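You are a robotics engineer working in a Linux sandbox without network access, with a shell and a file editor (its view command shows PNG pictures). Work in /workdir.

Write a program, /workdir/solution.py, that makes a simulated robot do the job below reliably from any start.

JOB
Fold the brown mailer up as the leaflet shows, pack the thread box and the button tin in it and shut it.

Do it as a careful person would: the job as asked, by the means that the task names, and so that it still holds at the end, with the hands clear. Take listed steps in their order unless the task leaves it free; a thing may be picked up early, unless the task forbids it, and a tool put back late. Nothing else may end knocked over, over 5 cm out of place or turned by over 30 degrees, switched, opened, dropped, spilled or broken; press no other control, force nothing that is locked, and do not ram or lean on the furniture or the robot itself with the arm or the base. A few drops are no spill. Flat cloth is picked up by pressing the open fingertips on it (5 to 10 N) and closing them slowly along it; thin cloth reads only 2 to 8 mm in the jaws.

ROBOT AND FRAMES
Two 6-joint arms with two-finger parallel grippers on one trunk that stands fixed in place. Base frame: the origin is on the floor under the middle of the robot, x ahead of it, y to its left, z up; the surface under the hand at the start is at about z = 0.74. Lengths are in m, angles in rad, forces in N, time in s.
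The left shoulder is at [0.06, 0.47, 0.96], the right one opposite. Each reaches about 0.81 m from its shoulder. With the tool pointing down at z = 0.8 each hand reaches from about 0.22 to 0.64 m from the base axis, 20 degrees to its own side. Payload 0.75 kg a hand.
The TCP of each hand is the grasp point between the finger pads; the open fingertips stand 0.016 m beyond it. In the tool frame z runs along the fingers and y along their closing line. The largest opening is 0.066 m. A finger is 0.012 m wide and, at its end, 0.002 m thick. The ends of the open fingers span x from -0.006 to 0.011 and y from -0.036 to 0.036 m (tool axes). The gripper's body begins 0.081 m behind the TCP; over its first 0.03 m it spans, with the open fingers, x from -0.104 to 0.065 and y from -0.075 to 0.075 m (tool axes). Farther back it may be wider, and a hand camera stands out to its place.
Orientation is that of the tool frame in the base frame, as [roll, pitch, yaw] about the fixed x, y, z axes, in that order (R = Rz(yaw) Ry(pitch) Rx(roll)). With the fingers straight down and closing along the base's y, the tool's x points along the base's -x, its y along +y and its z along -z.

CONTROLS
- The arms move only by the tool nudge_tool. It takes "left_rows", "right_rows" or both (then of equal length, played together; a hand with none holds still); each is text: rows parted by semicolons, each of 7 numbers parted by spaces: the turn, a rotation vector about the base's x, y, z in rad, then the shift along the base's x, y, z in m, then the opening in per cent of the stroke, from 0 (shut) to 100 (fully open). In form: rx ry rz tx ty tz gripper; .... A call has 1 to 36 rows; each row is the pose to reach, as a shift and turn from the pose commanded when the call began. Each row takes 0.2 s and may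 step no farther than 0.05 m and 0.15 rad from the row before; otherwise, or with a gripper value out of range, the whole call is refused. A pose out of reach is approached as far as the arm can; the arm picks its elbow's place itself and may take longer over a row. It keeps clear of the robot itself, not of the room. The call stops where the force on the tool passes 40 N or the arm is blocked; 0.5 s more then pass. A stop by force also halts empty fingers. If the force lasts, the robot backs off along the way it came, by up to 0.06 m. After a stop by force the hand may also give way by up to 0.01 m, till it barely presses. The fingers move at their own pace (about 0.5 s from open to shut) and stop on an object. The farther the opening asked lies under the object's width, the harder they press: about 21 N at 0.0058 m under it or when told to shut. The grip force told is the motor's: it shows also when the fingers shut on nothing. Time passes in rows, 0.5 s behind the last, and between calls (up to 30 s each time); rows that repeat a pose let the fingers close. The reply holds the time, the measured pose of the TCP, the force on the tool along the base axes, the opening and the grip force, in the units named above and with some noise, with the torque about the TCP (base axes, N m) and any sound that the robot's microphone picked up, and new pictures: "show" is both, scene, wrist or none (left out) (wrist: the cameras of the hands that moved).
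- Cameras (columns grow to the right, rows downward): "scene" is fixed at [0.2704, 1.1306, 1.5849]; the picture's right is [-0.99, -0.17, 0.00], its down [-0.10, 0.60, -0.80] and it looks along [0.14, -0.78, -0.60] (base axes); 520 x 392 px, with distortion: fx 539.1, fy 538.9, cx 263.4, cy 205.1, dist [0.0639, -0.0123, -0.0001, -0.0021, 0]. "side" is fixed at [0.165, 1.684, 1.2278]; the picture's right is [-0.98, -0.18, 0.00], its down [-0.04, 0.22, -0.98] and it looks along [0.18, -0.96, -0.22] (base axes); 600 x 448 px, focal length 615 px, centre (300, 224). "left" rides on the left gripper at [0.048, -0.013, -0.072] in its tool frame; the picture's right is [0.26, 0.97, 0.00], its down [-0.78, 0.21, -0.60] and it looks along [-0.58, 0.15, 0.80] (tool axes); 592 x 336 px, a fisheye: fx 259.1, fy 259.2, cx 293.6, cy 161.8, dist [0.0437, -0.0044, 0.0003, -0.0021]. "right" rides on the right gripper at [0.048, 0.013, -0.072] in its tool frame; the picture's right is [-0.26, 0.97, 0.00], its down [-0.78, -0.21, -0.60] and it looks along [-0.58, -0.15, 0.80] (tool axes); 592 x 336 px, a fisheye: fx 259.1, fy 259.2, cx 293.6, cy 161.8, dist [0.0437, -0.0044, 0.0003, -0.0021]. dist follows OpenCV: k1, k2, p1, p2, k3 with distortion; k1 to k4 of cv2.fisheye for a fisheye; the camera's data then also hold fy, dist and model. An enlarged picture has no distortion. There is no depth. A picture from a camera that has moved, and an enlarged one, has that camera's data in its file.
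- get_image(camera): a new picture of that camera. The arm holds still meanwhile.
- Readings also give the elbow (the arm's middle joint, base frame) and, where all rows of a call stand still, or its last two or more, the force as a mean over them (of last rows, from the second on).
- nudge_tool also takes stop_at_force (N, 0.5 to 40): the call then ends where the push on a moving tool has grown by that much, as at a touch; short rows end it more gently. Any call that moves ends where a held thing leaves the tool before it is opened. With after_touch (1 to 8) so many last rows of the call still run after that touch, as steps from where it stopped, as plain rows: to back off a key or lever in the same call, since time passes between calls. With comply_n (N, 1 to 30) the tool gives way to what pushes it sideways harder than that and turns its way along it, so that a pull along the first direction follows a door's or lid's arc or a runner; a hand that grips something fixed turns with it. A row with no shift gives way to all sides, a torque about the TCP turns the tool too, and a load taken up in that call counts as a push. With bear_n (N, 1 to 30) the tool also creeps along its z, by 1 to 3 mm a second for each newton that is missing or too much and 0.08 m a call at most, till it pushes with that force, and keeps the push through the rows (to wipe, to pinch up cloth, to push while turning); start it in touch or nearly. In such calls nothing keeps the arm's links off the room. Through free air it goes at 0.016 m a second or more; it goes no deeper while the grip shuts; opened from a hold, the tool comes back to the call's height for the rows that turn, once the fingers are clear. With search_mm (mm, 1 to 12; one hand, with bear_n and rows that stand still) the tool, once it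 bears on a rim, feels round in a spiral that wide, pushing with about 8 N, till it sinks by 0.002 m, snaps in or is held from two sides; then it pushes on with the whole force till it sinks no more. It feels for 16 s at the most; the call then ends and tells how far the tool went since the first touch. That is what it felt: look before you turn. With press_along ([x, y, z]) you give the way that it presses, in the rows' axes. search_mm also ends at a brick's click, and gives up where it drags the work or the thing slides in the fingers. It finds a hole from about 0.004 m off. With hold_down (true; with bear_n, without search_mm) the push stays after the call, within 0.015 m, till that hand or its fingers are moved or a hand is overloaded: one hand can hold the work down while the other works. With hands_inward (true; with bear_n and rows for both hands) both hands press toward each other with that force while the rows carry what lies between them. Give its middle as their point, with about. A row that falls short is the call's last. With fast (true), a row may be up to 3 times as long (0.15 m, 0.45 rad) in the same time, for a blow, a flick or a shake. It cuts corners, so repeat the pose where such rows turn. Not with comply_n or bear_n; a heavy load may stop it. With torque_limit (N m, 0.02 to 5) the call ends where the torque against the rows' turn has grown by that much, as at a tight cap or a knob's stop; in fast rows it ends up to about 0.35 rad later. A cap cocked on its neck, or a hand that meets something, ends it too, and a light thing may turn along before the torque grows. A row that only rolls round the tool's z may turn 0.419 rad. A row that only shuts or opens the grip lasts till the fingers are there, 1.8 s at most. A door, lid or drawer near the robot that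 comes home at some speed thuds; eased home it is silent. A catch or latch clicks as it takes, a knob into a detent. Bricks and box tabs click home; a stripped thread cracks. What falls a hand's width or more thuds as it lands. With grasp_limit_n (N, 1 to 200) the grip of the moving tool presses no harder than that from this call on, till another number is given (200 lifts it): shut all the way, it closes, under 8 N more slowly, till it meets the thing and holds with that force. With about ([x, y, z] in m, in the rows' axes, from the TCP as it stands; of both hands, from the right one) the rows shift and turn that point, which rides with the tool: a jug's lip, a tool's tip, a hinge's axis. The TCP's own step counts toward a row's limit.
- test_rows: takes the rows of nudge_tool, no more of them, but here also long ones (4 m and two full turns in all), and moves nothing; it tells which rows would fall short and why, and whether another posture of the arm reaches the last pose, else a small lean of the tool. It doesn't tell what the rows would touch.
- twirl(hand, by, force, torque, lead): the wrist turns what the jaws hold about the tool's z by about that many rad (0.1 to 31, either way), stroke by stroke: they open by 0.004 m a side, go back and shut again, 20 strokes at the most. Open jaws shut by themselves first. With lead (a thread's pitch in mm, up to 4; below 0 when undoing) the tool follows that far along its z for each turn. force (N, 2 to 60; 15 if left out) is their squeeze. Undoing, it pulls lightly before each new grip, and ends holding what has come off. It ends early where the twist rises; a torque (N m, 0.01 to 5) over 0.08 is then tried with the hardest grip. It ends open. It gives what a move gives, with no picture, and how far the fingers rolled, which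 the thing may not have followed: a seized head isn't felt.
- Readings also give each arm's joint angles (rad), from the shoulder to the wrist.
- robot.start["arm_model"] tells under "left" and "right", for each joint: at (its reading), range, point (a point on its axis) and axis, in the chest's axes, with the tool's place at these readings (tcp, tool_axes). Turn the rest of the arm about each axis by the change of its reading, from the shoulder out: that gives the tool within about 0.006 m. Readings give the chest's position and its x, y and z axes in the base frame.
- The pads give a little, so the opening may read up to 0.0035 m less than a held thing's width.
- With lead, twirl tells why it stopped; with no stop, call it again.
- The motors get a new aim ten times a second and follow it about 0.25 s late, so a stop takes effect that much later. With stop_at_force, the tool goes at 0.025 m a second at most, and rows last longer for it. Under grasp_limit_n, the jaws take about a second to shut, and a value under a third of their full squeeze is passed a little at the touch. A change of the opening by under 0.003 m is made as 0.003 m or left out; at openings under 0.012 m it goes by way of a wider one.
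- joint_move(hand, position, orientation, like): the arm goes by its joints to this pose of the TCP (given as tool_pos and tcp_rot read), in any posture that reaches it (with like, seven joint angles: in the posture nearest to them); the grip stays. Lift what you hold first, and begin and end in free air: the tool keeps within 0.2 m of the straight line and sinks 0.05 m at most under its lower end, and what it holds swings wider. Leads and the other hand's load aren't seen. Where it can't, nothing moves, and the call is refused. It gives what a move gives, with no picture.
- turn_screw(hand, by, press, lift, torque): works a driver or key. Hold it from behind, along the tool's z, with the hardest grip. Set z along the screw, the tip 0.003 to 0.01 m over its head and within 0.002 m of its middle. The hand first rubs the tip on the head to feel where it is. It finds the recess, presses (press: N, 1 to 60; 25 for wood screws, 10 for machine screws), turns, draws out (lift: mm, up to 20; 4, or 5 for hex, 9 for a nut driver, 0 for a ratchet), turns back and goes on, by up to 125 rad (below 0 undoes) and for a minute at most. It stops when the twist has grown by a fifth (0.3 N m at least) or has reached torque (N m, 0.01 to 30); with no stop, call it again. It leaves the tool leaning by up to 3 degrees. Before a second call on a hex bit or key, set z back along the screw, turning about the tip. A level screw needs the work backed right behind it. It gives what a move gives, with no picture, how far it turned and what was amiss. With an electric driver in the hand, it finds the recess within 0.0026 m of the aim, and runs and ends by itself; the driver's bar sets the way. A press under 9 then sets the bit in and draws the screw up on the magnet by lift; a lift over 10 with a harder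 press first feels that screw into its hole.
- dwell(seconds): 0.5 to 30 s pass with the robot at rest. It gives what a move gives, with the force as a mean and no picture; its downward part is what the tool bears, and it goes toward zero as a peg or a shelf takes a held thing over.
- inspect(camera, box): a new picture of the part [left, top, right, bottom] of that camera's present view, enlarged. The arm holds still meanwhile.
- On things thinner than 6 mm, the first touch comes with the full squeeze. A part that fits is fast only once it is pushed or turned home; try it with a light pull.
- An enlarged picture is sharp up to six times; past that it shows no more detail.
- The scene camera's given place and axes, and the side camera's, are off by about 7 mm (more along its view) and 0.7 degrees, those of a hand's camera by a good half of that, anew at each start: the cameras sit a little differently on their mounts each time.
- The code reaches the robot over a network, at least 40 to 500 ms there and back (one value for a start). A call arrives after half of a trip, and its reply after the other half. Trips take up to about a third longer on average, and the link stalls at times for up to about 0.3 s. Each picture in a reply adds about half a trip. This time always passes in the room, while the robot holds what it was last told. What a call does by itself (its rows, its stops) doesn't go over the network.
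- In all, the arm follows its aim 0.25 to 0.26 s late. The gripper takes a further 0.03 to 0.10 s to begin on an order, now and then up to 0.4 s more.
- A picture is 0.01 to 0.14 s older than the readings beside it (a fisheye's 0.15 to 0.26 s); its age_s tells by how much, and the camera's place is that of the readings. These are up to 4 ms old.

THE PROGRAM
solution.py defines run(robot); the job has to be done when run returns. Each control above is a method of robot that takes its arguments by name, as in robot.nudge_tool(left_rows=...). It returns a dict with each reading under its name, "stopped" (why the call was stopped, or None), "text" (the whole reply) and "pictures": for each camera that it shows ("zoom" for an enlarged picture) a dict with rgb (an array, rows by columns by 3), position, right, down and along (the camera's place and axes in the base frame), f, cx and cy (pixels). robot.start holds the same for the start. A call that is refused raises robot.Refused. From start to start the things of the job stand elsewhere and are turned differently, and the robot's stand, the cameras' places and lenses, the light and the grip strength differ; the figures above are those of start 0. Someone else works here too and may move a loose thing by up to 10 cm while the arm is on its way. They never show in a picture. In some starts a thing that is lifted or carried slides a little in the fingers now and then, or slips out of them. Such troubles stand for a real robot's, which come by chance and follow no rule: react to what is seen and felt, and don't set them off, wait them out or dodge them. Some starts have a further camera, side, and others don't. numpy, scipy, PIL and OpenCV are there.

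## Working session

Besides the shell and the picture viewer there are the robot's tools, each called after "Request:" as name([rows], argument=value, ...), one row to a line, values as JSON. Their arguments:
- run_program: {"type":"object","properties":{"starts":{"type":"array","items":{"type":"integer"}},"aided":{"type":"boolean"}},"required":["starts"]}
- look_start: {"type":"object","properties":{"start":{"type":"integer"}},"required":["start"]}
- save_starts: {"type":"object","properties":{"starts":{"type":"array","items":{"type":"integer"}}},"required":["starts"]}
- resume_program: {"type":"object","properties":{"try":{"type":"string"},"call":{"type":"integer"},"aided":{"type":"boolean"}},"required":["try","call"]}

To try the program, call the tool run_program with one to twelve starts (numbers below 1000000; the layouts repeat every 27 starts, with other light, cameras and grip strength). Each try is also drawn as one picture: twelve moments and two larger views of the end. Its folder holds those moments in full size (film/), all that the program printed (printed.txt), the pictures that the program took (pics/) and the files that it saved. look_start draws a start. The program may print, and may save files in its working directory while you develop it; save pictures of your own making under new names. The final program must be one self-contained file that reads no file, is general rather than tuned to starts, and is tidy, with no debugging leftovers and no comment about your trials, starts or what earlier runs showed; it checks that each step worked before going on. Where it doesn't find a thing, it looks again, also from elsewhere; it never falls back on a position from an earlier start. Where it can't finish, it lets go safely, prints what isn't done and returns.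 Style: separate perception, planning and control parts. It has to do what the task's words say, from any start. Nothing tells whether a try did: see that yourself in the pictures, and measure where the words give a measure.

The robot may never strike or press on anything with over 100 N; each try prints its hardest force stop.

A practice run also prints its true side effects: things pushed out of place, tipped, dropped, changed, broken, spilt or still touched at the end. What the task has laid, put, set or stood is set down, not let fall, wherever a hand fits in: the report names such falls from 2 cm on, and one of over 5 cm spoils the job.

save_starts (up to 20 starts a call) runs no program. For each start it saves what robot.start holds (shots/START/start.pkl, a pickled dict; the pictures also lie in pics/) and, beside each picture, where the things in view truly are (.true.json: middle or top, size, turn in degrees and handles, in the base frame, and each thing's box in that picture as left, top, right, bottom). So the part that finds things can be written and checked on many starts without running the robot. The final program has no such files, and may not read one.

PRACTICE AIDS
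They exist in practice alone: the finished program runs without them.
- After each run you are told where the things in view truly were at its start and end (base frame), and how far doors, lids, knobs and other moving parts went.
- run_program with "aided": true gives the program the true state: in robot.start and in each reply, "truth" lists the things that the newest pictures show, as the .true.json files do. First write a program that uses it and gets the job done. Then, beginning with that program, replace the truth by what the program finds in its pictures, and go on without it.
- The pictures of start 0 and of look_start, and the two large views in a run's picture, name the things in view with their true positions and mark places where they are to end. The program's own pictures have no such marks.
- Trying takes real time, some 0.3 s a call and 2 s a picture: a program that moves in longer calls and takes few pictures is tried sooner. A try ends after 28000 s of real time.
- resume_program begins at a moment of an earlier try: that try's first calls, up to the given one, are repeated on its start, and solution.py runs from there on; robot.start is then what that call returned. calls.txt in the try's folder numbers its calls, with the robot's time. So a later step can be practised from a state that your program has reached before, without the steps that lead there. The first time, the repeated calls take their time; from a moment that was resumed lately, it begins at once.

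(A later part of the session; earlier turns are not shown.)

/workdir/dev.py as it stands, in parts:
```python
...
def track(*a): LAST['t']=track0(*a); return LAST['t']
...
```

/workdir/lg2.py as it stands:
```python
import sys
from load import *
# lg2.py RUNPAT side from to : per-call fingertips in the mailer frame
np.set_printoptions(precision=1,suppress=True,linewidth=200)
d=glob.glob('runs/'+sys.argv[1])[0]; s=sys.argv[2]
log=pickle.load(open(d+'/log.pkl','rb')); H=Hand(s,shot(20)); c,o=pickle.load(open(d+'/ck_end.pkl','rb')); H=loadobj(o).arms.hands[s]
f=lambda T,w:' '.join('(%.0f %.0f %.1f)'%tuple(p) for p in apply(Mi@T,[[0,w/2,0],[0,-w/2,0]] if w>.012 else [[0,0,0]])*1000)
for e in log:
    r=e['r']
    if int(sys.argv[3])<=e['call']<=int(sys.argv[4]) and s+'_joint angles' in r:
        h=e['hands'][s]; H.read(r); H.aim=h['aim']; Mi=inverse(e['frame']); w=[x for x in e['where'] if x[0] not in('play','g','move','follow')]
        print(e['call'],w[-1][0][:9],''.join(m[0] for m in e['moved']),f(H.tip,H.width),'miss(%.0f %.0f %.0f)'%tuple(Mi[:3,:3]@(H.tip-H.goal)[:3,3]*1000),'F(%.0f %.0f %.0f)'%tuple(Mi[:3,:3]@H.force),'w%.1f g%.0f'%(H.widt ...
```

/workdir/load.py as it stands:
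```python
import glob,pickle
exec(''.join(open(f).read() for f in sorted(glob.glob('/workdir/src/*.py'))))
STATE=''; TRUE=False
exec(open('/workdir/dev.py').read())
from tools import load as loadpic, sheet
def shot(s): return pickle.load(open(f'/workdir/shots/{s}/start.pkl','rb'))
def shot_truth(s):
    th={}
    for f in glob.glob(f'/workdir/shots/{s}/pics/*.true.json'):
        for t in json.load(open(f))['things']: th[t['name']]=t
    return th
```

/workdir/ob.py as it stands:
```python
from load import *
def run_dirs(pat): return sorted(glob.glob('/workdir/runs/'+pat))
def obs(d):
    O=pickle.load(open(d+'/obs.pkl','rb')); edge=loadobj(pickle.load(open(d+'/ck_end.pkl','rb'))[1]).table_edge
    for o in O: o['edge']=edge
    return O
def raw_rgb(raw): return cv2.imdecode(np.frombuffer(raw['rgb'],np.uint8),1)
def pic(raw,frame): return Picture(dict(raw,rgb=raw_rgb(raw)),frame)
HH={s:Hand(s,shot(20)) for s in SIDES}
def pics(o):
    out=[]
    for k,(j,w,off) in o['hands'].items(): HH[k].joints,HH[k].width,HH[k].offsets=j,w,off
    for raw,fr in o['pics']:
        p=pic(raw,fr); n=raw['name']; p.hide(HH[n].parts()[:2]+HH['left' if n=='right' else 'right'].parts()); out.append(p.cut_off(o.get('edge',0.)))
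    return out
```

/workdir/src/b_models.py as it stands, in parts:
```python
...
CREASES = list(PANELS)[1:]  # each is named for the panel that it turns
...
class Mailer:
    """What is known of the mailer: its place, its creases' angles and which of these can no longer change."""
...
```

```bash
cd /workdir && for s in 113 115 122 131; do echo == $s; sed -n '/^#14/,/^#15/p' runs/076_start$s/say.txt | cut -c1-110; done; python3 lg2.py 076_start115 right 357 364;  python3 lg2.py 076_start122 left 336 358 | cut -c1-120
```

```text
== 113
#14 [370] t684 pack the button tin
 G[373] button tin q1.02 uv(-52 -353) z752 t0 d(2 -1 0)
 G[376] button tin q1.01 uv(-52 -351) z752 t0 d(2 0 0)
  [384] (left tool)
 O[388] q0.95 (360 80 y3) d(-1 1 1)  
 RECOVER[388] the button tin slipped from the fingers pack:1978 put_in:1652 check_grip:1650
 O[395] q0.97 (359 80 y3) d(-2 1 1)  
 G[395] button tin q1.00 uv(-45 -358) z752 t0 d(7 -8 0)
 O[405] q0.76 (350 99 y0) d(-9 3 1) t3 
 O[412] q0.92 (357 97 y-0) d(-1 1 1)  LW=7/6
 G[415] button tin q0.99 uv(-29 -370) z752 t0 d(1 -1 0)
 G[418] button tin q1.00 uv(-29 -369) z752 t0 d(1 1 0)
 O[427] q0.92 (359 97 y0) d(1 1 1)  
 O[440] q0.93 (355 93 y0) d(-2 1 1)  
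 G[440] button tin q0.59 uv(8 -15) z751 t0 d(-3 7 0)
#15 [440] t808 fold the left wing in
== 115
#14 [354] t668 pack the button tin
 G[357] button tin q0.98 uv(127 -254) z752 t0 d(1 -4 0)
 G[359] button tin q0.99 uv(128 -252) z752 t0 d(3 -2 0)
 RECOVER[363] the fingers missed the button tin pack:1976 fetch:1965 pick_up:1629
 O[370] q0.96 (352 85 y3) d(-1 -2 0)  RT=84/90 RI=96/89
 G[370] button tin q0.40 uv(79 -225) z752 t0 d(0 -3 0)
 O[381] q0.77 (354 99 y1) d(-5 0 1) t4 RT=84/90 RI=96/89
 O[388] q0.93 (358 98 y-0) d(0 -2 -0)  RT=84/90 RI=96/89
 G[391] button tin q0.98 uv(88 -231) z752 t0 d(1 -2 0)
 G[393] button tin q0.99 uv(90 -231) z752 t0 d(3 -2 0)
 O[401] q0.94 (359 99 y0) d(1 -1 0)  RT=84/90 RI=96/89
 O[411] q0.95 (357 96 y1) d(1 -1 1)  RT=84/90 RI=96/89
 G[411] button tin q0.59 uv(0 -27) z751 t0 d(0 -8 0)
#15 [411] t762 fold the left wing in
== 122
#14 [419] t776 pack the button tin
 G[422] button tin q1.00 uv(9 -320) z752 t0 d(-8 0 0)
 G[424] button tin q1.00 uv(10 -320) z752 t0 d(-7 0 0)
  [431] (left tool)
 O[438] q0.92 (355 91 y4) d(-3 0 -0)  LT=84/78 RT=84/92 RI=96/87
 RECOVER[438] the button tin slipped from the fingers pack:1978 put_in:1652 check_grip:1650
 O[442] q0.92 (354 91 y4) d(-4 0 -0)  LT=84/78 RT=84/92 RI=96/87
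 G[442] button tin q0.00  z752 t0 
 O[451] q0.80 (353 98 y-1) d(-5 3 0)  LT=84/78 RT=84/92 RI=96/87
 O[458] q0.89 (356 97 y-1) d(-2 0 -1)  LT=84/78 LW=7/7 RT=84/92 RI=96/87
 G[461] button tin q1.00 uv(35 -317) z752 t0 d(-7 -0 0)
 G[463] button tin q1.00 uv(35 -316) z752 t0 d(-7 1 0)
 O[471] q0.89 (357 97 y-0) d(-1 0 -0)  LT=84/78 RT=84/92
 O[483] q0.91 (356 97 y-1) d(-2 0 -1)  LT=84/78 RT=84/92 RI=96/87
 G[483] button tin q0.61 uv(10 -25) z751 t0 d(-2 -7 0)
#15 [483] t873 fold the left wing in
== 131
#14 [380] t801 pack the button tin
 G[383] button tin q1.01 uv(-22 -249) z752 t0 d(-2 -1 0)
 G[385] button tin q1.01 uv(-22 -250) z752 t0 d(-2 -2 0)
 RECOVER[391] the fingers missed the button tin pack:1976 fetch:1965 pick_up:1629
 O[397] q0.97 (353 84 y4) d(0 -3 -1)  LT=84/92 RT=84/94 RI=96/85
 G[397] button tin q1.02 uv(-9 -188) z752 t0 d(-3 -0 0)
 O[407] q0.82 (352 104 y-0) d(-3 -0 -0)  LT=84/92 LI=96/87 RT=84/94 RI=96/85
 O[414] q0.90 (356 100 y-1) d(1 -4 -1)  LT=84/92 LI=96/87 RT=84/94 RI=96/85
 G[417] button tin q1.01 uv(4 -203) z752 t0 d(-2 0 0)
 G[419] button tin q0.99 uv(4 -206) z752 t0 d(-3 -3 0)
 O[428] q0.93 (356 97 y-0) d(1 -7 -0)  LT=84/92 RT=84/94 RI=96/85
 O[441] q0.93 (354 97 y0) d(0 -4 -1)  LT=84/92 LI=96/87 RT=84/94 RI=96/85
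 G[441] button tin q0.63 uv(10 -36) z751 t0 d(1 -17 0)
#15 [441] t912 fold the left wing in
358 call r (126 -286 90.5) (126 -220 90.8) miss(-0 1 -0) F(-6 -6 2) w66.0 g0  
360 call r (127 -284 47.0) (132 -219 47.2) miss(1 1 1) F(-4 -4 3) w66.0 g0  
361 call r (122 -287 7.2) (128 -221 6.8) miss(-3 -1 -4) F(-5 -3 3) w66.0 g0  
362 call r (123 -282 6.3) (128 -225 6.1) miss(-3 -1 -5) F(0 -0 4) w56.8 g0  
363 call r (125 -253 5.1) miss(-3 -0 -6) F(4 2 2) w0.0 g0  
364 call r (125 -253 5.1) miss(-3 -0 -6) F(4 2 2) w0.0 g0  
336 call l (-10 82 13.5) miss(2 -3 2) F(9 -11 -0) w8.4 g33  
337 call l (-11 74 13.9) (-11 89 13.1) miss(1 -3 2) F(-4 4 0) w14.6 g0  
338 call l (-11 76 30.9) (-11 90 30.9) miss(-1 -2 -1) F(0 -1 -8) w14.6 g1  
339 call l (-13 83 31.2) miss(-3 -2 -1) F(-2 1 -3) w8.4 g22  
340 call l (-11 82 29.2) miss(-1 -3 8) F(-5 6 29) w8.6 g22  
341 call r (-12 83 28.7) miss(-2 -2 8) F(-5 5 30) w8.6 g23  click
342 call r (-12 82 28.8) miss(-2 -2 8) F(-4 5 30) w8.6 g22  
343 call r (-12 82 28.8) miss(-2 -2 8) F(-5 5 29) w8.6 g22  
344 call r (-11 82 28.0) miss(-2 -3 7) F(-4 4 29) w8.6 g22  
345 call r (-11 82 28.0) miss(-2 -3 7) F(-4 5 28) w8.6 g23  
346 call r (-11 82 28.0) miss(-2 -3 7) F(-4 5 29) w8.6 g23  
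347 call r (-11 82 28.0) miss(-2 -3 7) F(-5 5 29) w8.6 g23  
348 call r (-13 78 28.2) miss(-3 -6 7) F(-4 2 24) w8.6 g22  
349 call r (-13 78 28.2) miss(-3 -6 7) F(-5 3 24) w8.6 g23  
350 call l (-15 44 58.5) (-14 107 58.9) miss(-2 1 -2) F(-1 1 -7) w63.7 g0  
351 call l (-14 56 29.2) (-14 97 29.4) miss(-2 1 -2) F(2 -3 4) w41.6 g0  
352 call l (-12 65 10.2) (-13 90 11.9) miss(-0 -0 -1) F(-5 8 3) w25.1 g0  
353 call l (-15 79 8.4) miss(-4 -5 -3) F(8 -15 -3) w9.2 g33  
354 call l (-19 85 16.1) miss(-7 0 -10) F(5 -11 -18) w9.2 g32  
355 call l (-33 98 33.7) miss(-14 11 -47) F(1 -3 -2) w9.5 g33 row 3 (left hand): the force on the tool passed i 
356 call  (-35 98 33.5) miss(-2 -0 -0) F(3 -4 -7) w9.2 g33  
357 call  (-35 98 33.5) miss(-2 0 -0) F(3 -2 -7) w9.2 g33  
358 call l (-36 99 33.5) miss(-2 1 -0) F(2 -3 -7) w9.2 g33  
```

```bash
cd /workdir && sed -n '150,277p' src/b_models.py | grep -n "class Mailer" ; sed -n '/^class Mailer/,/^class Good/p' src/b_models.py; sed -n '/^# .*tracking\|^def track/,/^def locate/p' src/c_perception.py; grep -n "^def \|^class \|^[A-Z_]* =" src/c_perception.py src/d_planning.py
```

```text
5:class Mailer:
class Mailer:
    """What is known of the mailer: its place, its creases' angles and which of these can no longer change."""

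    def __init__(self, frame, angles=None, fixed=()):
        self.frame, self.angles, self.fixed = frame, dict(angles or dict.fromkeys(CREASES, 0.0)), set(fixed)

    def lock(self, side):
        """A side has clicked home, which also holds its ears and both walls."""
        panels = {"outer": 90, "top": 84, "inner": 96, "front ear": 90, "back ear": 90}
        held = {"front": 89, "back": 90, **{f"{side} {panel}": angle for panel, angle in panels.items()}}
        self.angles.update(held)
        self.fixed.update(held)

    def varied(self, change):
        """The mailer shifted along its x and y in mm, then turned and with each crease folded on in degrees."""
        frame = self.frame @ flat_pose(change[0] * MM, change[1] * MM, np.radians(change[2]), 0)
        return Mailer(frame, {name: self.angles[name] + more for name, more in zip(CREASES, change[3:])}, self.fixed)

    def points(self, flat, panels):
        """Where points of the flat blank are now; `panels` numbers the panel of each."""
        frames = (self.frame @ np.array(list(panel_frames(self.angles).values())))[panels]
        return (frames[:, :3, :3] @ flat[..., None])[..., 0] + frames[:, :3, 3]

    def tool(self, point, lean=(0, 0), spin=0, finger=0.0):
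        """A tool pose from a point in mm and an attitude in the mailer's frame; the point
        is that of the spot `finger` mm along the closing line from between the fingertips."""
        spot = pose(attitude(lean, spin), np.asarray(point, float) * MM)
        return self.frame @ spot @ pose(position=(0, -finger * MM, 0))

    def moved_with(self, name, before, after):
        """A mailer whose frame has moved as a panel does between two sets of angles."""
        return Mailer(self.frame @ panel_frames(after)[name] @ inverse(panel_frames(before)[name]))

    def covers(self, points, eye):
        """Which of the points lie behind a panel, as seen from `eye`."""
        covered = np.zeros(len(points), bool)
        for name, frame in panel_frames(self.angles).items():
            start, ends = (apply(inverse(self.frame @ frame), p) for p in (eye, points))
            part = start[2] / (start[2] - ends[:, 2] + 1e-12)
            before = (part > 0) & (part < 1 - 4 * MM / np.linalg.norm(ends - start, axis=1))
            covered |= before & inside_outline(PANELS[name].outline, start + part[:, None] * (ends - start))
        return covered

    def distance(self, points):
        frames = panel_frames(self.angles)
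        return np.min([panel_distance(name, self.frame @ frames[name], points) for name in PANELS], axis=0)


class Good:
def track(pictures, mailer, changed):
    """The mailer as the pictures show it, sought ever farther from what is expected, and how well they bear it out."""
    best = match_edges(pictures, mailer, changed)
    for reach in (0, 140):
        other = match_edges(pictures, match_overlap(pictures, mailer, changed, reach), changed)
        best = other if other[1] > best[1] + 0.02 else best
        if best[1] > GOOD_FIT:
            break
    mailer, fit = best
    for name in set(changed) & set(FLAPS) if mailer.angles["lid"] < 60 else ():
        mailer.angles[name], sure = check_flap(pictures, mailer, name)
        fit = min(fit, sure)
    return mailer, fit


GOODS_Z = TABLE_Z + 0.003  # goods stand on the tray or on the mailer's floor
TABLE_SPOTS = np.array([(x, y, GOODS_Z) for x in np.arange(0.12, 0.68, 0.01) for y in np.arange(-0.55, 0.45, 0.01)])


def colour_patches(picture, colour):
    """For each red or blue patch, pixels along its convex border where the robot does not hide it."""
    red, green, blue = np.log(picture.rgb + 10).transpose(2, 0, 1)
    strength = {"red": (red - green - 0.8 * abs(green - blue)) / 4,
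                "blue": blue - green - 0.5 * abs(green - red)}[colour]
    strength = cv2.GaussianBlur(strength - np.median(strength[picture.card < 0]), (0, 0), 0.8) * (picture.hidden == 0)
    for least in (0.06, 0.12):  # glare makes a lid pale
        mask = cv2.morphologyEx((strength > least).astype(np.uint8), cv2.MORPH_CLOSE, np.ones((3, 3)))
        for contour in cv2.findContours(mask, cv2.RETR_EXTERNAL, cv2.CHAIN_APPROX_SIMPLE)[0]:
            hull = cv2.convexHull(contour)[:, 0]
            if cv2.contourArea(hull) > 150:
                drawn = cv2.polylines(np.zeros_like(mask), [hull], True, 1)
                border = np.argwhere(drawn > cv2.dilate(picture.hidden, np.ones((3, 3))))[::3, ::-1].astype(float)
                yield hull.mean(0), border[picture.shows(border)]


def locate(picture, good, table_edge):
src/c_perception.py:3:class Picture:
src/c_perception.py:72:def sample(image, pixels):
src/c_perception.py:76:def image_normals(picture, view, points, tangents):
src/c_perception.py:83:def peak_of(scores, steps):
src/c_perception.py:91:MOUNT_SPREAD = np.array([0.005] * 3 + [0.004] * 3)
src/c_perception.py:94:def find_mount(picture, mount):
src/c_perception.py:129:def card_evidence(picture, points):
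src/c_perception.py:134:def search_blank(pictures, centre, reach, yaws):
src/c_perception.py:154:def fit_blank(picture, mailer):
src/c_perception.py:181:def calibrate(views, blank):
src/c_perception.py:206:def blank_has_moved(before, after, mailer):
src/c_perception.py:213:FACES = RIM + np.array([-0.5, 0.5])[:, None, None] * CARD * UP  # the panels' rims on both faces of the card
src/c_perception.py:216:def silhouette(picture, mailer):
src/c_perception.py:226:def overlap(pictures, mailer):
src/c_perception.py:232:def match_overlap(pictures, mailer, changed, reach):
src/c_perception.py:252:def outer_edges(picture, mailer):
src/c_perception.py:268:def find_edges(picture, pixels, normals, reach):
src/c_perception.py:278:def match_edges(pictures, mailer, changed):
src/c_perception.py:315:def flap_support(pictures, mailer, name, angle):
src/c_perception.py:332:def check_flap(pictures, mailer, name):
src/c_perception.py:341:def track(pictures, mailer, changed):
src/c_perception.py:356:GOODS_Z = TABLE_Z + 0.003  # goods stand on the tray or on the mailer's floor
src/c_perception.py:357:TABLE_SPOTS = np.array([(x, y, GOODS_Z) for x in np.arange(0.12, 0.68, 0.01) for y in np.arange(-0.55, 0.45, 0.01)])
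src/c_perception.py:360:def colour_patches(picture, colour):
src/c_perception.py:376:def locate(picture, good, table_edge):
src/d_planning.py:3:def survey_poses(hand, mailer):
src/d_planning.py:20:def drawn_back(tip, distance):
src/d_planning.py:24:def ease(hand, way):
src/d_planning.py:34:def easiest(options, rate, enough=0.15):
src/d_planning.py:47:def arm_solid(hand, joints):
src/d_planning.py:55:def clearance(hand, joints, mailer, other):
src/d_planning.py:63:def rest_pose(hand):
src/d_planning.py:68:def watch_poses(hand, mailer):
src/d_planning.py:80:def look_down_pose(hand, spot):
src/d_planning.py:88:def front_grasp(hand, mailer, angle):
src/d_planning.py:94:def side_grasp(hand, mailer):
src/d_planning.py:100:def choose_slide(hands, mailer, target):
src/d_planning.py:114:def way_down(mailer, hold):
src/d_planning.py:120:def flat_hold(hand, mailer):
src/d_planning.py:126:def drag_holds(hands, mailer, target):
src/d_planning.py:144:def grasps_of(good):
src/d_planning.py:150:def grasp_ease(hand, mailer, grasp):
src/d_planning.py:156:def choose_grasp(hand, good, mailer):
src/d_planning.py:160:def corner_spots(lid, tuck, radius=30):
src/d_planning.py:167:def on_lid(mailer, lid, lean, width=66):
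src/d_planning.py:172:def work_places(table_edge, z):
src/d_planning.py:179:def lies_at(mailer, place, distance, degrees):
src/d_planning.py:184:def behind_back_wall(angle, radius, v, gap):
src/d_planning.py:190:def plan_travel(hand, tip, mailer, other):
src/d_planning.py:210:EAR_ATTITUDES = {"left back ear": ((8, 49), (-18, 47), -180), "right back ear": ((-2, -51), (-12, -47), 0),
src/d_planning.py:214:def beside_ear(hand, mailer, end, angle, radius=35, gap=3):
src/d_planning.py:224:def astride_wing(hand, mailer, u, v):
src/d_planning.py:230:def astride_side(hand, mailer, v, z, width, spin=0, lean=0):
src/d_planning.py:236:def search_spots(mailer):
```

```bash
cd /workdir && sed -n '210,354p' src/c_perception.py; sed -n '63,112p;186,241p' src/d_planning.py; grep -n "GOOD_FIT\|LEAST_FIT" src/*.py | head -3; sed -n '/^def attitude/,/^$/p' src/a_geometry.py
```

```text
GOOD_FIT, LEAST_FIT = 0.72, 0.55  # the share of a silhouette that the pictures should and must bear out
FACES = RIM + np.array([-0.5, 0.5])[:, None, None] * CARD * UP  # the panels' rims on both faces of the card


def silhouette(picture, mailer):
    """The pixels of the panels' rims on both faces, and the mask of what the mailer covers."""
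    pixels = picture.project(mailer.points(FACES, RIM_PANEL))
    mask = np.zeros(picture.card.shape, np.uint8)
    for face in np.round(16 * pixels).astype(np.int32):
        for ring in np.split(face, np.flatnonzero(np.diff(RIM_PANEL)) + 1):
            cv2.fillPoly(mask, [ring], 1, shift=4)
    return pixels, mask


def overlap(pictures, mailer):
    """How many more pixels of card than of table the mailer would cover."""
    return sum(cv2.mean(picture.card, mask)[0] * cv2.countNonZero(mask)
               for picture in pictures for mask in silhouette(picture, mailer)[1:])


def match_overlap(pictures, mailer, changed, reach):
    """A coarse fit of the mailer's place, within `reach` mm, and of the changed creases."""
    axes = np.eye(3 + len(CREASES))
    creases = axes[[3 + CREASES.index(name) for name in changed]]

    def best(changes):
        return max(changes, key=lambda change: overlap(pictures, mailer.varied(change)) - 2 * np.abs(change).sum())

    shifts = np.arange(-(reach // 35), reach // 35 + 1) * 35
    change = best([x * axes[0] + y * axes[1] for x in shifts for y in shifts])
    for step in (16, 8, 4, 2):
        for name, axis in zip(changed, creases) if step > 4 else ():
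            others = change * (1 - axis)
            change = best([others] + [others + (angle - mailer.angles[name]) * axis for angle in range(0, 111, 10)])
        for _ in range(2):
            for axis in (axes[0], axes[1], axes[2] / 2, *creases):
                change = best([change, change - step * axis, change + step * axis])
    return mailer.varied(change)


def outer_edges(picture, mailer):
    """Where the mailer's silhouette is expected: points of the flat blank, their panels, pixels and outward normals."""
    pixels, mask = silhouette(picture, mailer)
    along = picture.project(mailer.points(FACES + 0.5 * MM * np.cross(RIM_NORMALS, UP), RIM_PANEL)) - pixels
    normals = unit(along[0, :, ::-1] * [-1, 1] + 1e-9)
    ahead, behind = (sample(mask, pixels.mean(0) + gap * normals) for gap in (4, -4))
    normals *= np.where(ahead < behind, 1, -1)[:, None]
    outer = (pixels * normals).sum(-1).argmax(0), np.arange(len(RIM))
    pixels = pixels[outer]
    free = picture.shows(pixels, 6) & (sample(picture.hidden | picture.off_table, pixels) == 0)
    free &= np.linalg.norm(along[0], axis=1) > 0.15
    free &= np.all([sample(mask, pixels + gap * normals) == 0 for gap in (2, 4)], axis=0)
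    free &= sample(mask, pixels - 2 * normals) > 0
    return FACES[outer][free], RIM_PANEL[free], pixels[free], normals[free]


def find_edges(picture, pixels, normals, reach):
    """How far along each normal card gives way to what lies behind it, and whether it does."""
    steps = np.arange(-reach, reach + 0.1, 0.5)
    line, n = pixels[:, None] + steps[:, None] * normals[:, None], normals[:, None]
    inside, outside = sample(picture.tint, line - 2.5 * n), sample(picture.tint, line + 2.5 * n)
    plausible = (inside > 0.33) & (outside < np.minimum(inside - 0.15, 0.35)) & (sample(picture.hidden, line) == 0)
    offset, height = peak_of((sample(picture.warmth, line - n) - sample(picture.warmth, line + n)) * plausible, steps)
    return offset, height > 7


def match_edges(pictures, mailer, changed):
    """A fine fit of the mailer to the card's edges in the pictures; each camera may be a little off its pose.
    Returns the mailer and the share of its silhouette that the pictures bear out."""
    creases = [20 if name in changed else 0.2 if name in mailer.fixed else 3 if abs(mailer.angles[name]) > 2 else 0.5
               for name in CREASES]
    spread = np.r_[30, 30, 10, creases, np.tile([0.002] * 3 + [0.0006] * 3, len(pictures))]
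    size, cameras = 3 + len(CREASES), [picture.frame for picture in pictures]

    def posed(x):
        for picture, camera, slack in zip(pictures, cameras, (x * spread)[size:].reshape(-1, 6)):
            picture.frame = camera @ twist(slack)
        return mailer.varied((x * spread)[:size])

    def misses(x):
        now = posed(x)
        return np.concatenate([((picture.project(now.points(flat, panels)) - target) * normals).sum(1) / 1.2
                               for picture, (flat, panels, target, normals) in zip(pictures, matches)])

    x = np.zeros(len(spread))
    for reach in (10, 7, 4, 3, 2):
        now, matches, shown = posed(x), [], 0
        for picture in pictures:
            flat, panels, pixels, normals = outer_edges(picture, now)
            offset, found = find_edges(picture, pixels, normals, reach)
            matches.append((flat[found], panels[found], (pixels + offset[:, None] * normals)[found], normals[found]))
            shown += len(found)
        miss = misses(x)
        slopes = np.array([misses(x + 0.001 * axis) - miss for axis in np.eye(len(x))]).T / 0.001
        step = np.zeros(len(x))
        for _ in range(6):
            weighted = slopes.T / (1 + ((miss + slopes @ step) / max(0.7, reach / 4)) ** 2)
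            step = -np.linalg.solve(weighted @ slopes + np.eye(len(x)), weighted @ miss + x)
        x += step
    borne_out = (np.abs(misses(x)) < 1.2).sum() / max(shown, 60)
    return posed(x * (np.arange(len(x)) < size)), borne_out


def flap_support(pictures, mailer, name, angle):
    """With a flap at that angle, how many more points of its rim are borne out by an edge in the pictures than not."""
    mailer = Mailer(mailer.frame, {**mailer.angles, name: angle})
    rim = RIM_CUT & (RIM_PANEL == list(PANELS).index(name))
    tangents = np.cross(RIM_NORMALS[rim], UP)
    points, ahead = (mailer.points(RIM[rim] + step * tangents, RIM_PANEL[rim]) for step in (0, MM))
    support = 0.0
    for picture in pictures:
        pixels, normals = image_normals(picture, inverse(picture.frame), points, (ahead - points) / MM)
        seen = picture.shows(pixels, 5) & (sample(picture.hidden, pixels) == 0)
        seen &= ~mailer.covers(points, picture.frame[:3, 3])
        line = pixels[seen, None] + np.arange(-3, 4)[:, None] * normals[seen, None]
        contrast = np.ptp(sample(picture.shade, line), axis=1) * (sample(picture.card, line).max(1) > 0)
        support += np.clip((contrast - 0.11) / 0.05, -1, 1).sum()
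    return support


def check_flap(pictures, mailer, name):
    """A flap's angle from its own edges, which also show inside the silhouette, and how sure that is."""
    support = partial(flap_support, pictures, mailer, name)
    angle = max(range(-30, 121, 3), key=support)
    if support(angle) < support(mailer.angles[name]) + 8:
        angle = mailer.angles[name]
    return angle, LEAST_FIT + max(support(angle), 1) / 70


def track(pictures, mailer, changed):
    """The mailer as the pictures show it, sought ever farther from what is expected, and how well they bear it out."""
    best = match_edges(pictures, mailer, changed)
    for reach in (0, 140):
        other = match_edges(pictures, match_overlap(pictures, mailer, changed, reach), changed)
        best = other if other[1] > best[1] + 0.02 else best
        if best[1] > GOOD_FIT:
            break
    mailer, fit = best
    for name in set(changed) & set(FLAPS) if mailer.angles["lid"] < 60 else ():
        mailer.angles[name], sure = check_flap(pictures, mailer, name)
        fit = min(fit, sure)
    return mailer, fit

def rest_pose(hand):
    side = SIDES[hand.side]
    return pose(attitude(spin=-30 * side), (0.34, 0.33 * side, 0.98))


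def watch_poses(hand, mailer):
    """Poses beside the mailer from which the hand's camera sees all of it, the best first."""
    side, (x, y) = SIDES[hand.side], mailer.frame[:2, 3]
    nearer = np.clip(x - 0.05, 0.28, 0.34)
    poses = [pose(attitude((15, 45 * side), -15 * side), (x + 0.01, y + 0.125 * side, TABLE_Z + 0.21)),
             pose(attitude((0, 15 * side), -50 * side), (nearer, y + 0.2 * side, TABLE_Z + 0.225)),
             rest_pose(hand)]
    if mailer.angles["lid"] > 45:  # only a low view shows how far the lid stands over the walls
        poses.insert(0, pose(attitude((12, 68 * side), -15 * side), (x - 0.005, y + 0.19 * side, TABLE_Z + 0.125)))
    return ([tip for tip in poses if hand.margin(tip) > 0.08] + poses[-1:] * 2)[:3]


def look_down_pose(hand, spot):
    """A pose that shows a spot on the table to the hand's camera, clear of its fingers."""
    way = np.append(unit((hand.kinematics.shoulder - spot)[:2]), 0)
    rotations = [attitude(lean * way[:2], spin) for lean in (15, 30, 45) for spin in (180, 90 * SIDES[hand.side])]
    spots = [spot + way * max(0, np.linalg.norm((hand.kinematics.shoulder - spot)[:2]) - reach) for reach in (1, 0.6)]
    return easiest([drawn_back(pose(rotation, spot), 0.19) for spot in spots for rotation in rotations], hand.margin)


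def front_grasp(hand, mailer, angle):
    """The pose in which a hand straddles the front wall, when this stands at that angle."""
    side, u = SIDES[hand.side], -51.5 - 48 / np.tan(np.radians(angle))
    return mailer.tool((u, 28 * side, 42), (0, 38 if side > 0 else -45), -90 * side)


def side_grasp(hand, mailer):
    """The pose in which a hand straddles its finished side wall; the left hand stays clear of the folded wing."""
    u, lean, spin = (-22, 35, 0) if hand.side == "left" else (0, 17, 180)
    return mailer.tool((u, 84 * SIDES[hand.side], 44), (-lean, 0), spin)


def choose_slide(hands, mailer, target):
    """The hand and the wall by which to slide the mailer; a hand at the front wall would touch a folded wing."""
    def rate(option):
        hand, wall = option
        if wall == "side":
            grasp, end = side_grasp(hand, mailer), side_grasp(hand, Mailer(target))
        else:
            grasp, end = front_grasp(hand, mailer, mailer.angles["front"]), front_grasp(hand, Mailer(target), 90)
        return ease(hand, [drawn_back(grasp, 0.045), grasp, end])

    by_side = [(hand, "side") for hand in hands if hand.side == "left" and mailer.angles["left wing"] > 45]
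    return easiest(by_side + [(hand, "front") for hand in hands], rate, 0.1)

    sine, cosine = np.sin(np.radians(angle)), np.cos(np.radians(angle))
    return 51.5 + radius * cosine + gap * sine, v, radius * sine - gap * cosine


def plan_travel(hand, tip, mailer, other):
    """Postures through which a hand gets to a pose, by the joints' direct ways, without touching anything."""
    side, here = SIDES[hand.side], hand.goal
    shifts, rest = ([0, 0, 0.06], [0, 0.08 * side, 0.06], [0, 0.15 * side, 0.12]), rest_pose(hand)
    pairs = [(shifted(here, shift), shifted(tip, shift)) for shift in shifts]
    routes = [(), *((via,) for pair in pairs for via in pair), *pairs, (rest,), *((a, rest, b) for a, b in pairs)]
    routes = [[*map(hand.joints_for, route), hand.joints_near(tip)] for route in routes]
    routes = [route for route in routes if min(map(hand.kinematics.margin, route)) > 0]

    def room(route):
        return min(clearance(hand, joints, mailer, other) for a, b in zip([hand.aim] + route, route)
                   for joints in np.linspace(a, b, int(np.abs(b - a).max() / 0.1) + 3))

    if not routes:
        raise Failure(f"the {hand.side} hand cannot reach {np.round(tip[:3, 3], 2)}")
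    at_ends = min(clearance(hand, joints, mailer, other) for joints in (hand.aim, routes[0][-1]))
    return easiest(routes, lambda route: 1 + room(route), 1 + min(0.015, at_ends - 2 * MM))


# For each ear, the hand's lean as it begins to push, its lean at the end, and its spin.
EAR_ATTITUDES = {"left back ear": ((8, 49), (-18, 47), -180), "right back ear": ((-2, -51), (-12, -47), 0),
                 "left front ear": ((15, 45), (15, 45), -180), "right front ear": ((14, -47), (9, -49), 222)}


def beside_ear(hand, mailer, end, angle, radius=35, gap=3):
    """The pose of the shut fingers behind an ear that stands at that angle. They rise as it
    turns and touch it with their tips only, so that its lower edge stays off the card."""
    name, part = f"{hand.side} {end} ear", np.clip(angle / 60, 0, 1)
    first, last, spin = EAR_ATTITUDES[name]
    flat = ((67 + 8 * part) * (1 if end == "back" else -1), SIDES[hand.side] * (84.8 + radius), -gap)
    u, v, z = apply(panel_frames({**mailer.angles, name: angle})[name], np.array(flat) * MM) / MM
    return mailer.tool((u, v, max(z, 15)), np.add(first, part * np.subtract(last, first)), spin)


def astride_wing(hand, mailer, u, v):
    """A pose of the open hand about a wing of the upright lid, with its rear finger at that place in mm."""
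    side = SIDES[hand.side]
    return mailer.tool((u, v * side, 112), (0, 48 * side), -90 * side, 33 * side)


def astride_side(hand, mailer, v, z, width, spin=0, lean=0):
    """A pose of the hand about a side, with its inner finger at that place in mm, and the opening."""
    side = SIDES[hand.side]
    return mailer.tool((-12, side * v, z), (-8, lean * side), (spin - 180) * side, side * width / 2), width


def search_spots(mailer):
    """Spots to look at for a lost good: a grid over the right hand's reach, from its middle out, then the mailer."""
    grid = [np.array([x, y, TABLE_Z]) for y in (-0.21, -0.07, -0.35) for x in (0.33, 0.48)]
    return grid + [mailer.frame[:3, 3]]


src/c_perception.py:212:GOOD_FIT, LEAST_FIT = 0.72, 0.55  # the share of a silhouette that the pictures should and must bear out
src/c_perception.py:338:    return angle, LEAST_FIT + max(support(angle), 1) / 70
src/c_perception.py:347:        if best[1] > GOOD_FIT:
def attitude(lean=(0, 0), spin=0):
    """Tool rotation, in degrees: fingers down with the camera toward -x, spun about the
    vertical, then leaned so that the wrist goes toward the vector `lean`."""
    return rot(np.cross(UP, np.radians([*lean, 0]))) @ rot(UP * np.radians(spin)) @ DOWN
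```

```bash
cd /workdir && cat trk.py; cat load.py | head -30
```

```text
# trk.py RUNPATTERN [from] [to] : offline tracker check against truth; draws v/a.png for the listed range with -d
from ob import *
import sys,time
def draw(p,m):
    im=np.clip(p.rgb+p.hidden[...,None]*[40,0,40],0,255).astype(np.uint8); im=cv2.resize(im,None,fx=1.5,fy=1.5,interpolation=cv2.INTER_CUBIC)
    for x,y in p.project(m.points(RIM,RIM_PANEL)): cv2.circle(im,(int(x*1.5+.75),int(y*1.5+.75)),0,(0,0,255),-1)
    f,pa,px,n=outer_edges(p,m); o,fd=find_edges(p,px,n,2); hd=fd&False
    for (x,y),a,b in zip(px,fd,hd): cv2.circle(im,(int(x*1.5+.75),int(y*1.5+.75)),1,(0,200,0) if a else (255,255,0) if b else (255,0,0),-1)
    return im[:,150:760]
def err(m,T):
    t=T.get('brown mailer'); s=''
    if t: s='d(%.1f %.1f %.1f)'%(*(m.frame[:2,3]-t['centre'][:2])*1000,np.degrees(rotvec(m.frame[:3,:3])[2])-t['yaw']-90)
    return s+' '+' '.join('%s=%.0f/%.0f'%(sh(n),m.angles[n],a) for n,a in angles_of(T).items() if abs(a-m.angles[n])>2.5)
if __name__=='__main__':
    a=[x for x in sys.argv if x[0]!='-']+[0,0,0]; ims=[]
    for d in run_dirs(a[1]):
        print(d[-14:])
        for k,o in enumerate(obs(d)):
            if o['kind']!='mailer' or not int(a[2])<=k<=int(a[3] or 999): continue
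            P=pics(o); t=time.time(); M=Mailer(o['frame'],{n:o['angles'][n] for n in CREASES},o.get('fixed',()))
            m,q=track(P,M,o['changed'])
            print(k,''.join(x[0]['name'][0] for x in o['pics']),'%.1fs q%.2f'%(time.time()-t,q),[sh(c) for c in o['changed']],err(m,o['truth']))
            if '-d' in sys.argv: ims+=[draw(p,m) for p in P]
    if ims: sheet(ims,'v/a.png',min(3,len(ims)) if len(ims)!=4 else 2)
import glob,pickle
exec(''.join(open(f).read() for f in sorted(glob.glob('/workdir/src/*.py'))))
STATE=''; TRUE=False
exec(open('/workdir/dev.py').read())
from tools import load as loadpic, sheet
def shot(s): return pickle.load(open(f'/workdir/shots/{s}/start.pkl','rb'))
def shot_truth(s):
    th={}
    for f in glob.glob(f'/workdir/shots/{s}/pics/*.true.json'):
        for t in json.load(open(f))['things']: th[t['name']]=t
    return th
```

```bash
cd /workdir && cat > t_lock.py <<'EOF'
from ob import *
import sys
for d in run_dirs(sys.argv[1]):
    out=[]
    for k,o in enumerate(obs(d)):
        if o['kind']!='mailer' or o['step'] not in (9,11): continue
        side='right' if o['step']==9 else 'left'
        if side+' outer' not in o['fixed']: continue
        P=pics(o); M=Mailer(o['frame'],{n:o['angles'][n] for n in CREASES},o['fixed'])
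        m,q=track(P,M,[])
        names=[f'{side} {p}' for p in ('outer','top','inner')]
        S=Mailer(o['frame'],{**M.angles,**dict(zip(names,(52,45,66)))},set(o['fixed'])-set(names))
        s,qs=track(P,S,names)
        out.append('%s%s %.2f/%.2f(%.0f %.0f %.0f)'%(side[0],len(P),q,qs,*[s.angles[n] for n in names]))
    print(d[-8:],'  '.join(out),flush=True)
EOF
python3 t_lock.py '076*'
```

```text
start108 r1 0.98/0.98(90 45 66)  l1 0.94/0.95(91 45 66)
start109 r1 0.92/0.90(69 33 63)  l1 0.80/0.79(70 22 47)
start111 r1 0.96/0.95(91 45 66)  l1 0.95/0.93(91 45 66)
start113 r1 0.97/0.94(69 34 65)  l1 0.91/0.92(90 45 66)
start115 r1 0.97/0.98(92 45 66)  l1 0.86/0.86(91 45 66)
start116 r1 0.97/0.92(70 35 65)  l1 0.75/0.73(90 45 66)
start119 r1 0.96/0.94(92 45 66)  l1 0.61/0.82(54 45 66)  l2 0.47/0.64(54 17 65)  l3 0.47/0.64(54 15 72)  l2 0.56/0.80(50 63 61)  l4 0.47/0.66(50 59 53)  l6 0.38/0.57(50 59 52)  l2 0.56/0.77(50 60 63)  l4 0.48/0.67(50 58 54)  l6 0.39/0.57(50 57 53)
start120 r1 0.92/0.91(70 40 21)  l1 0.92/0.91(92 45 66)
start122 r1 0.96/0.95(90 45 66)  l2 0.88/0.90(90 53 51)
start128 r1 0.96/0.96(93 45 66)  l1 0.91/0.91(92 45 66)
start131 r1 0.95/0.94(89 45 66)  l1 0.83/0.84(91 45 66)
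start134 r1 0.88/0.89(90 45 66)  l1 0.91/0.92(90 45 66)
```

```bash
cd /workdir && grep -c loosen_side runs/*/say.txt | grep -v ':0'; for f in $(grep -l loosen_side runs/*/say.txt); do echo $f; grep -B3 -A5 loosen_side $f | cut -c1-120; done | head -80; grep -c stroke_side runs/07[26]*/say.txt | cut -d: -f2 | tr '\n' ' '
```

```text
runs/068_start14/say.txt:1
runs/072_start26/say.txt:1
runs/076_start119/say.txt:1
runs/076_start122/say.txt:1
runs/068_start14/say.txt
 O[374] q0.98 (354 95 y0) d(-5 2 -1)  back=90/90 LFE=87/94 RFE=78/86
  > stroke_side [379]
  > hold_ear [386]
  > loosen_side [392]
  [396] heard click
 O[401] q0.92 (355 99 y1) d(-7 1 -1)  LFE=87/72 LBE=94/79 RT=84/78
#10 [401] t879 raise the left side
 O[408] q0.97 (353 95 y-1) d(-5 -1 -1)  LFE=86/76 LBE=94/79 RT=84/78
 O[416] q0.93 (352 94 y0) d(-6 -2 -2)  LFE=86/76 RT=84/78
runs/072_start26/say.txt
  > stroke_side [321]
  [326] heard click
  > hold_ear [328]
  > loosen_side [334]
 O[343] q0.77 (358 80 y7) d(6 -3 -1) t3 LW=1/7
#12 [343] t638 pack the thread box
 O[350] q0.79 (354 79 y11) d(3 -0 -0)  LW=1/7
 G[353] thread box q1.02 uv(-21 -329) z753 t0 d(4 -1 0)
 G[356] thread box q1.06 uv(-21 -327) z753 t0 d(3 0 -1)
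runs/076_start119/say.txt
  > stroke_side [308]
  [313] heard click
  > hold_ear [315]
  > loosen_side [320]
 O[336] q0.61 (323 117 y10) d(-2 23 -1)  LI=96/63 LW=0/7 RT=84/96 RI=96/85
 O[338] q0.41 (326 99 y10) d(1 5 -1)  LI=96/63 LW=0/7 RT=84/96 RI=96/85
 O[340] q0.49 (324 109 y11) d(-2 15 -0)  LI=96/63 LW=1/7 RT=84/96 RI=96/85
 RECOVER[340] the mailer is not to be made out observe:1815
 O[347] q0.56 (345 83 y11) d(2 -1 0)  LT=84/50 LI=96/63 LW=1/7 RT=84/94 RI=96/85
runs/076_start122/say.txt
  > stroke_side [336]
  [341] heard click
  > hold_ear [343]
  > loosen_side [349]
  [355] row 3 (left hand): the force on the tool passed its limit a
 RECOVER[357] stopped in row 3 (left hand): the force on the tool passed its limit at 40 N (the readings roll_side:1953 
 O[369] q0.88 (334 100 y6) d(-4 1 0)  LT=84/78 LW=1/7 RT=84/92 RI=96/87
#12 [369] t681 pack the thread box
 O[377] q0.78 (350 98 y1) d(-9 4 1)  LT=84/78 RT=84/92 RI=96/87
2 2 2 2 2 2 2 2 2 2 2 2 2 2 2 2 2 2 2 2 2 2 
```

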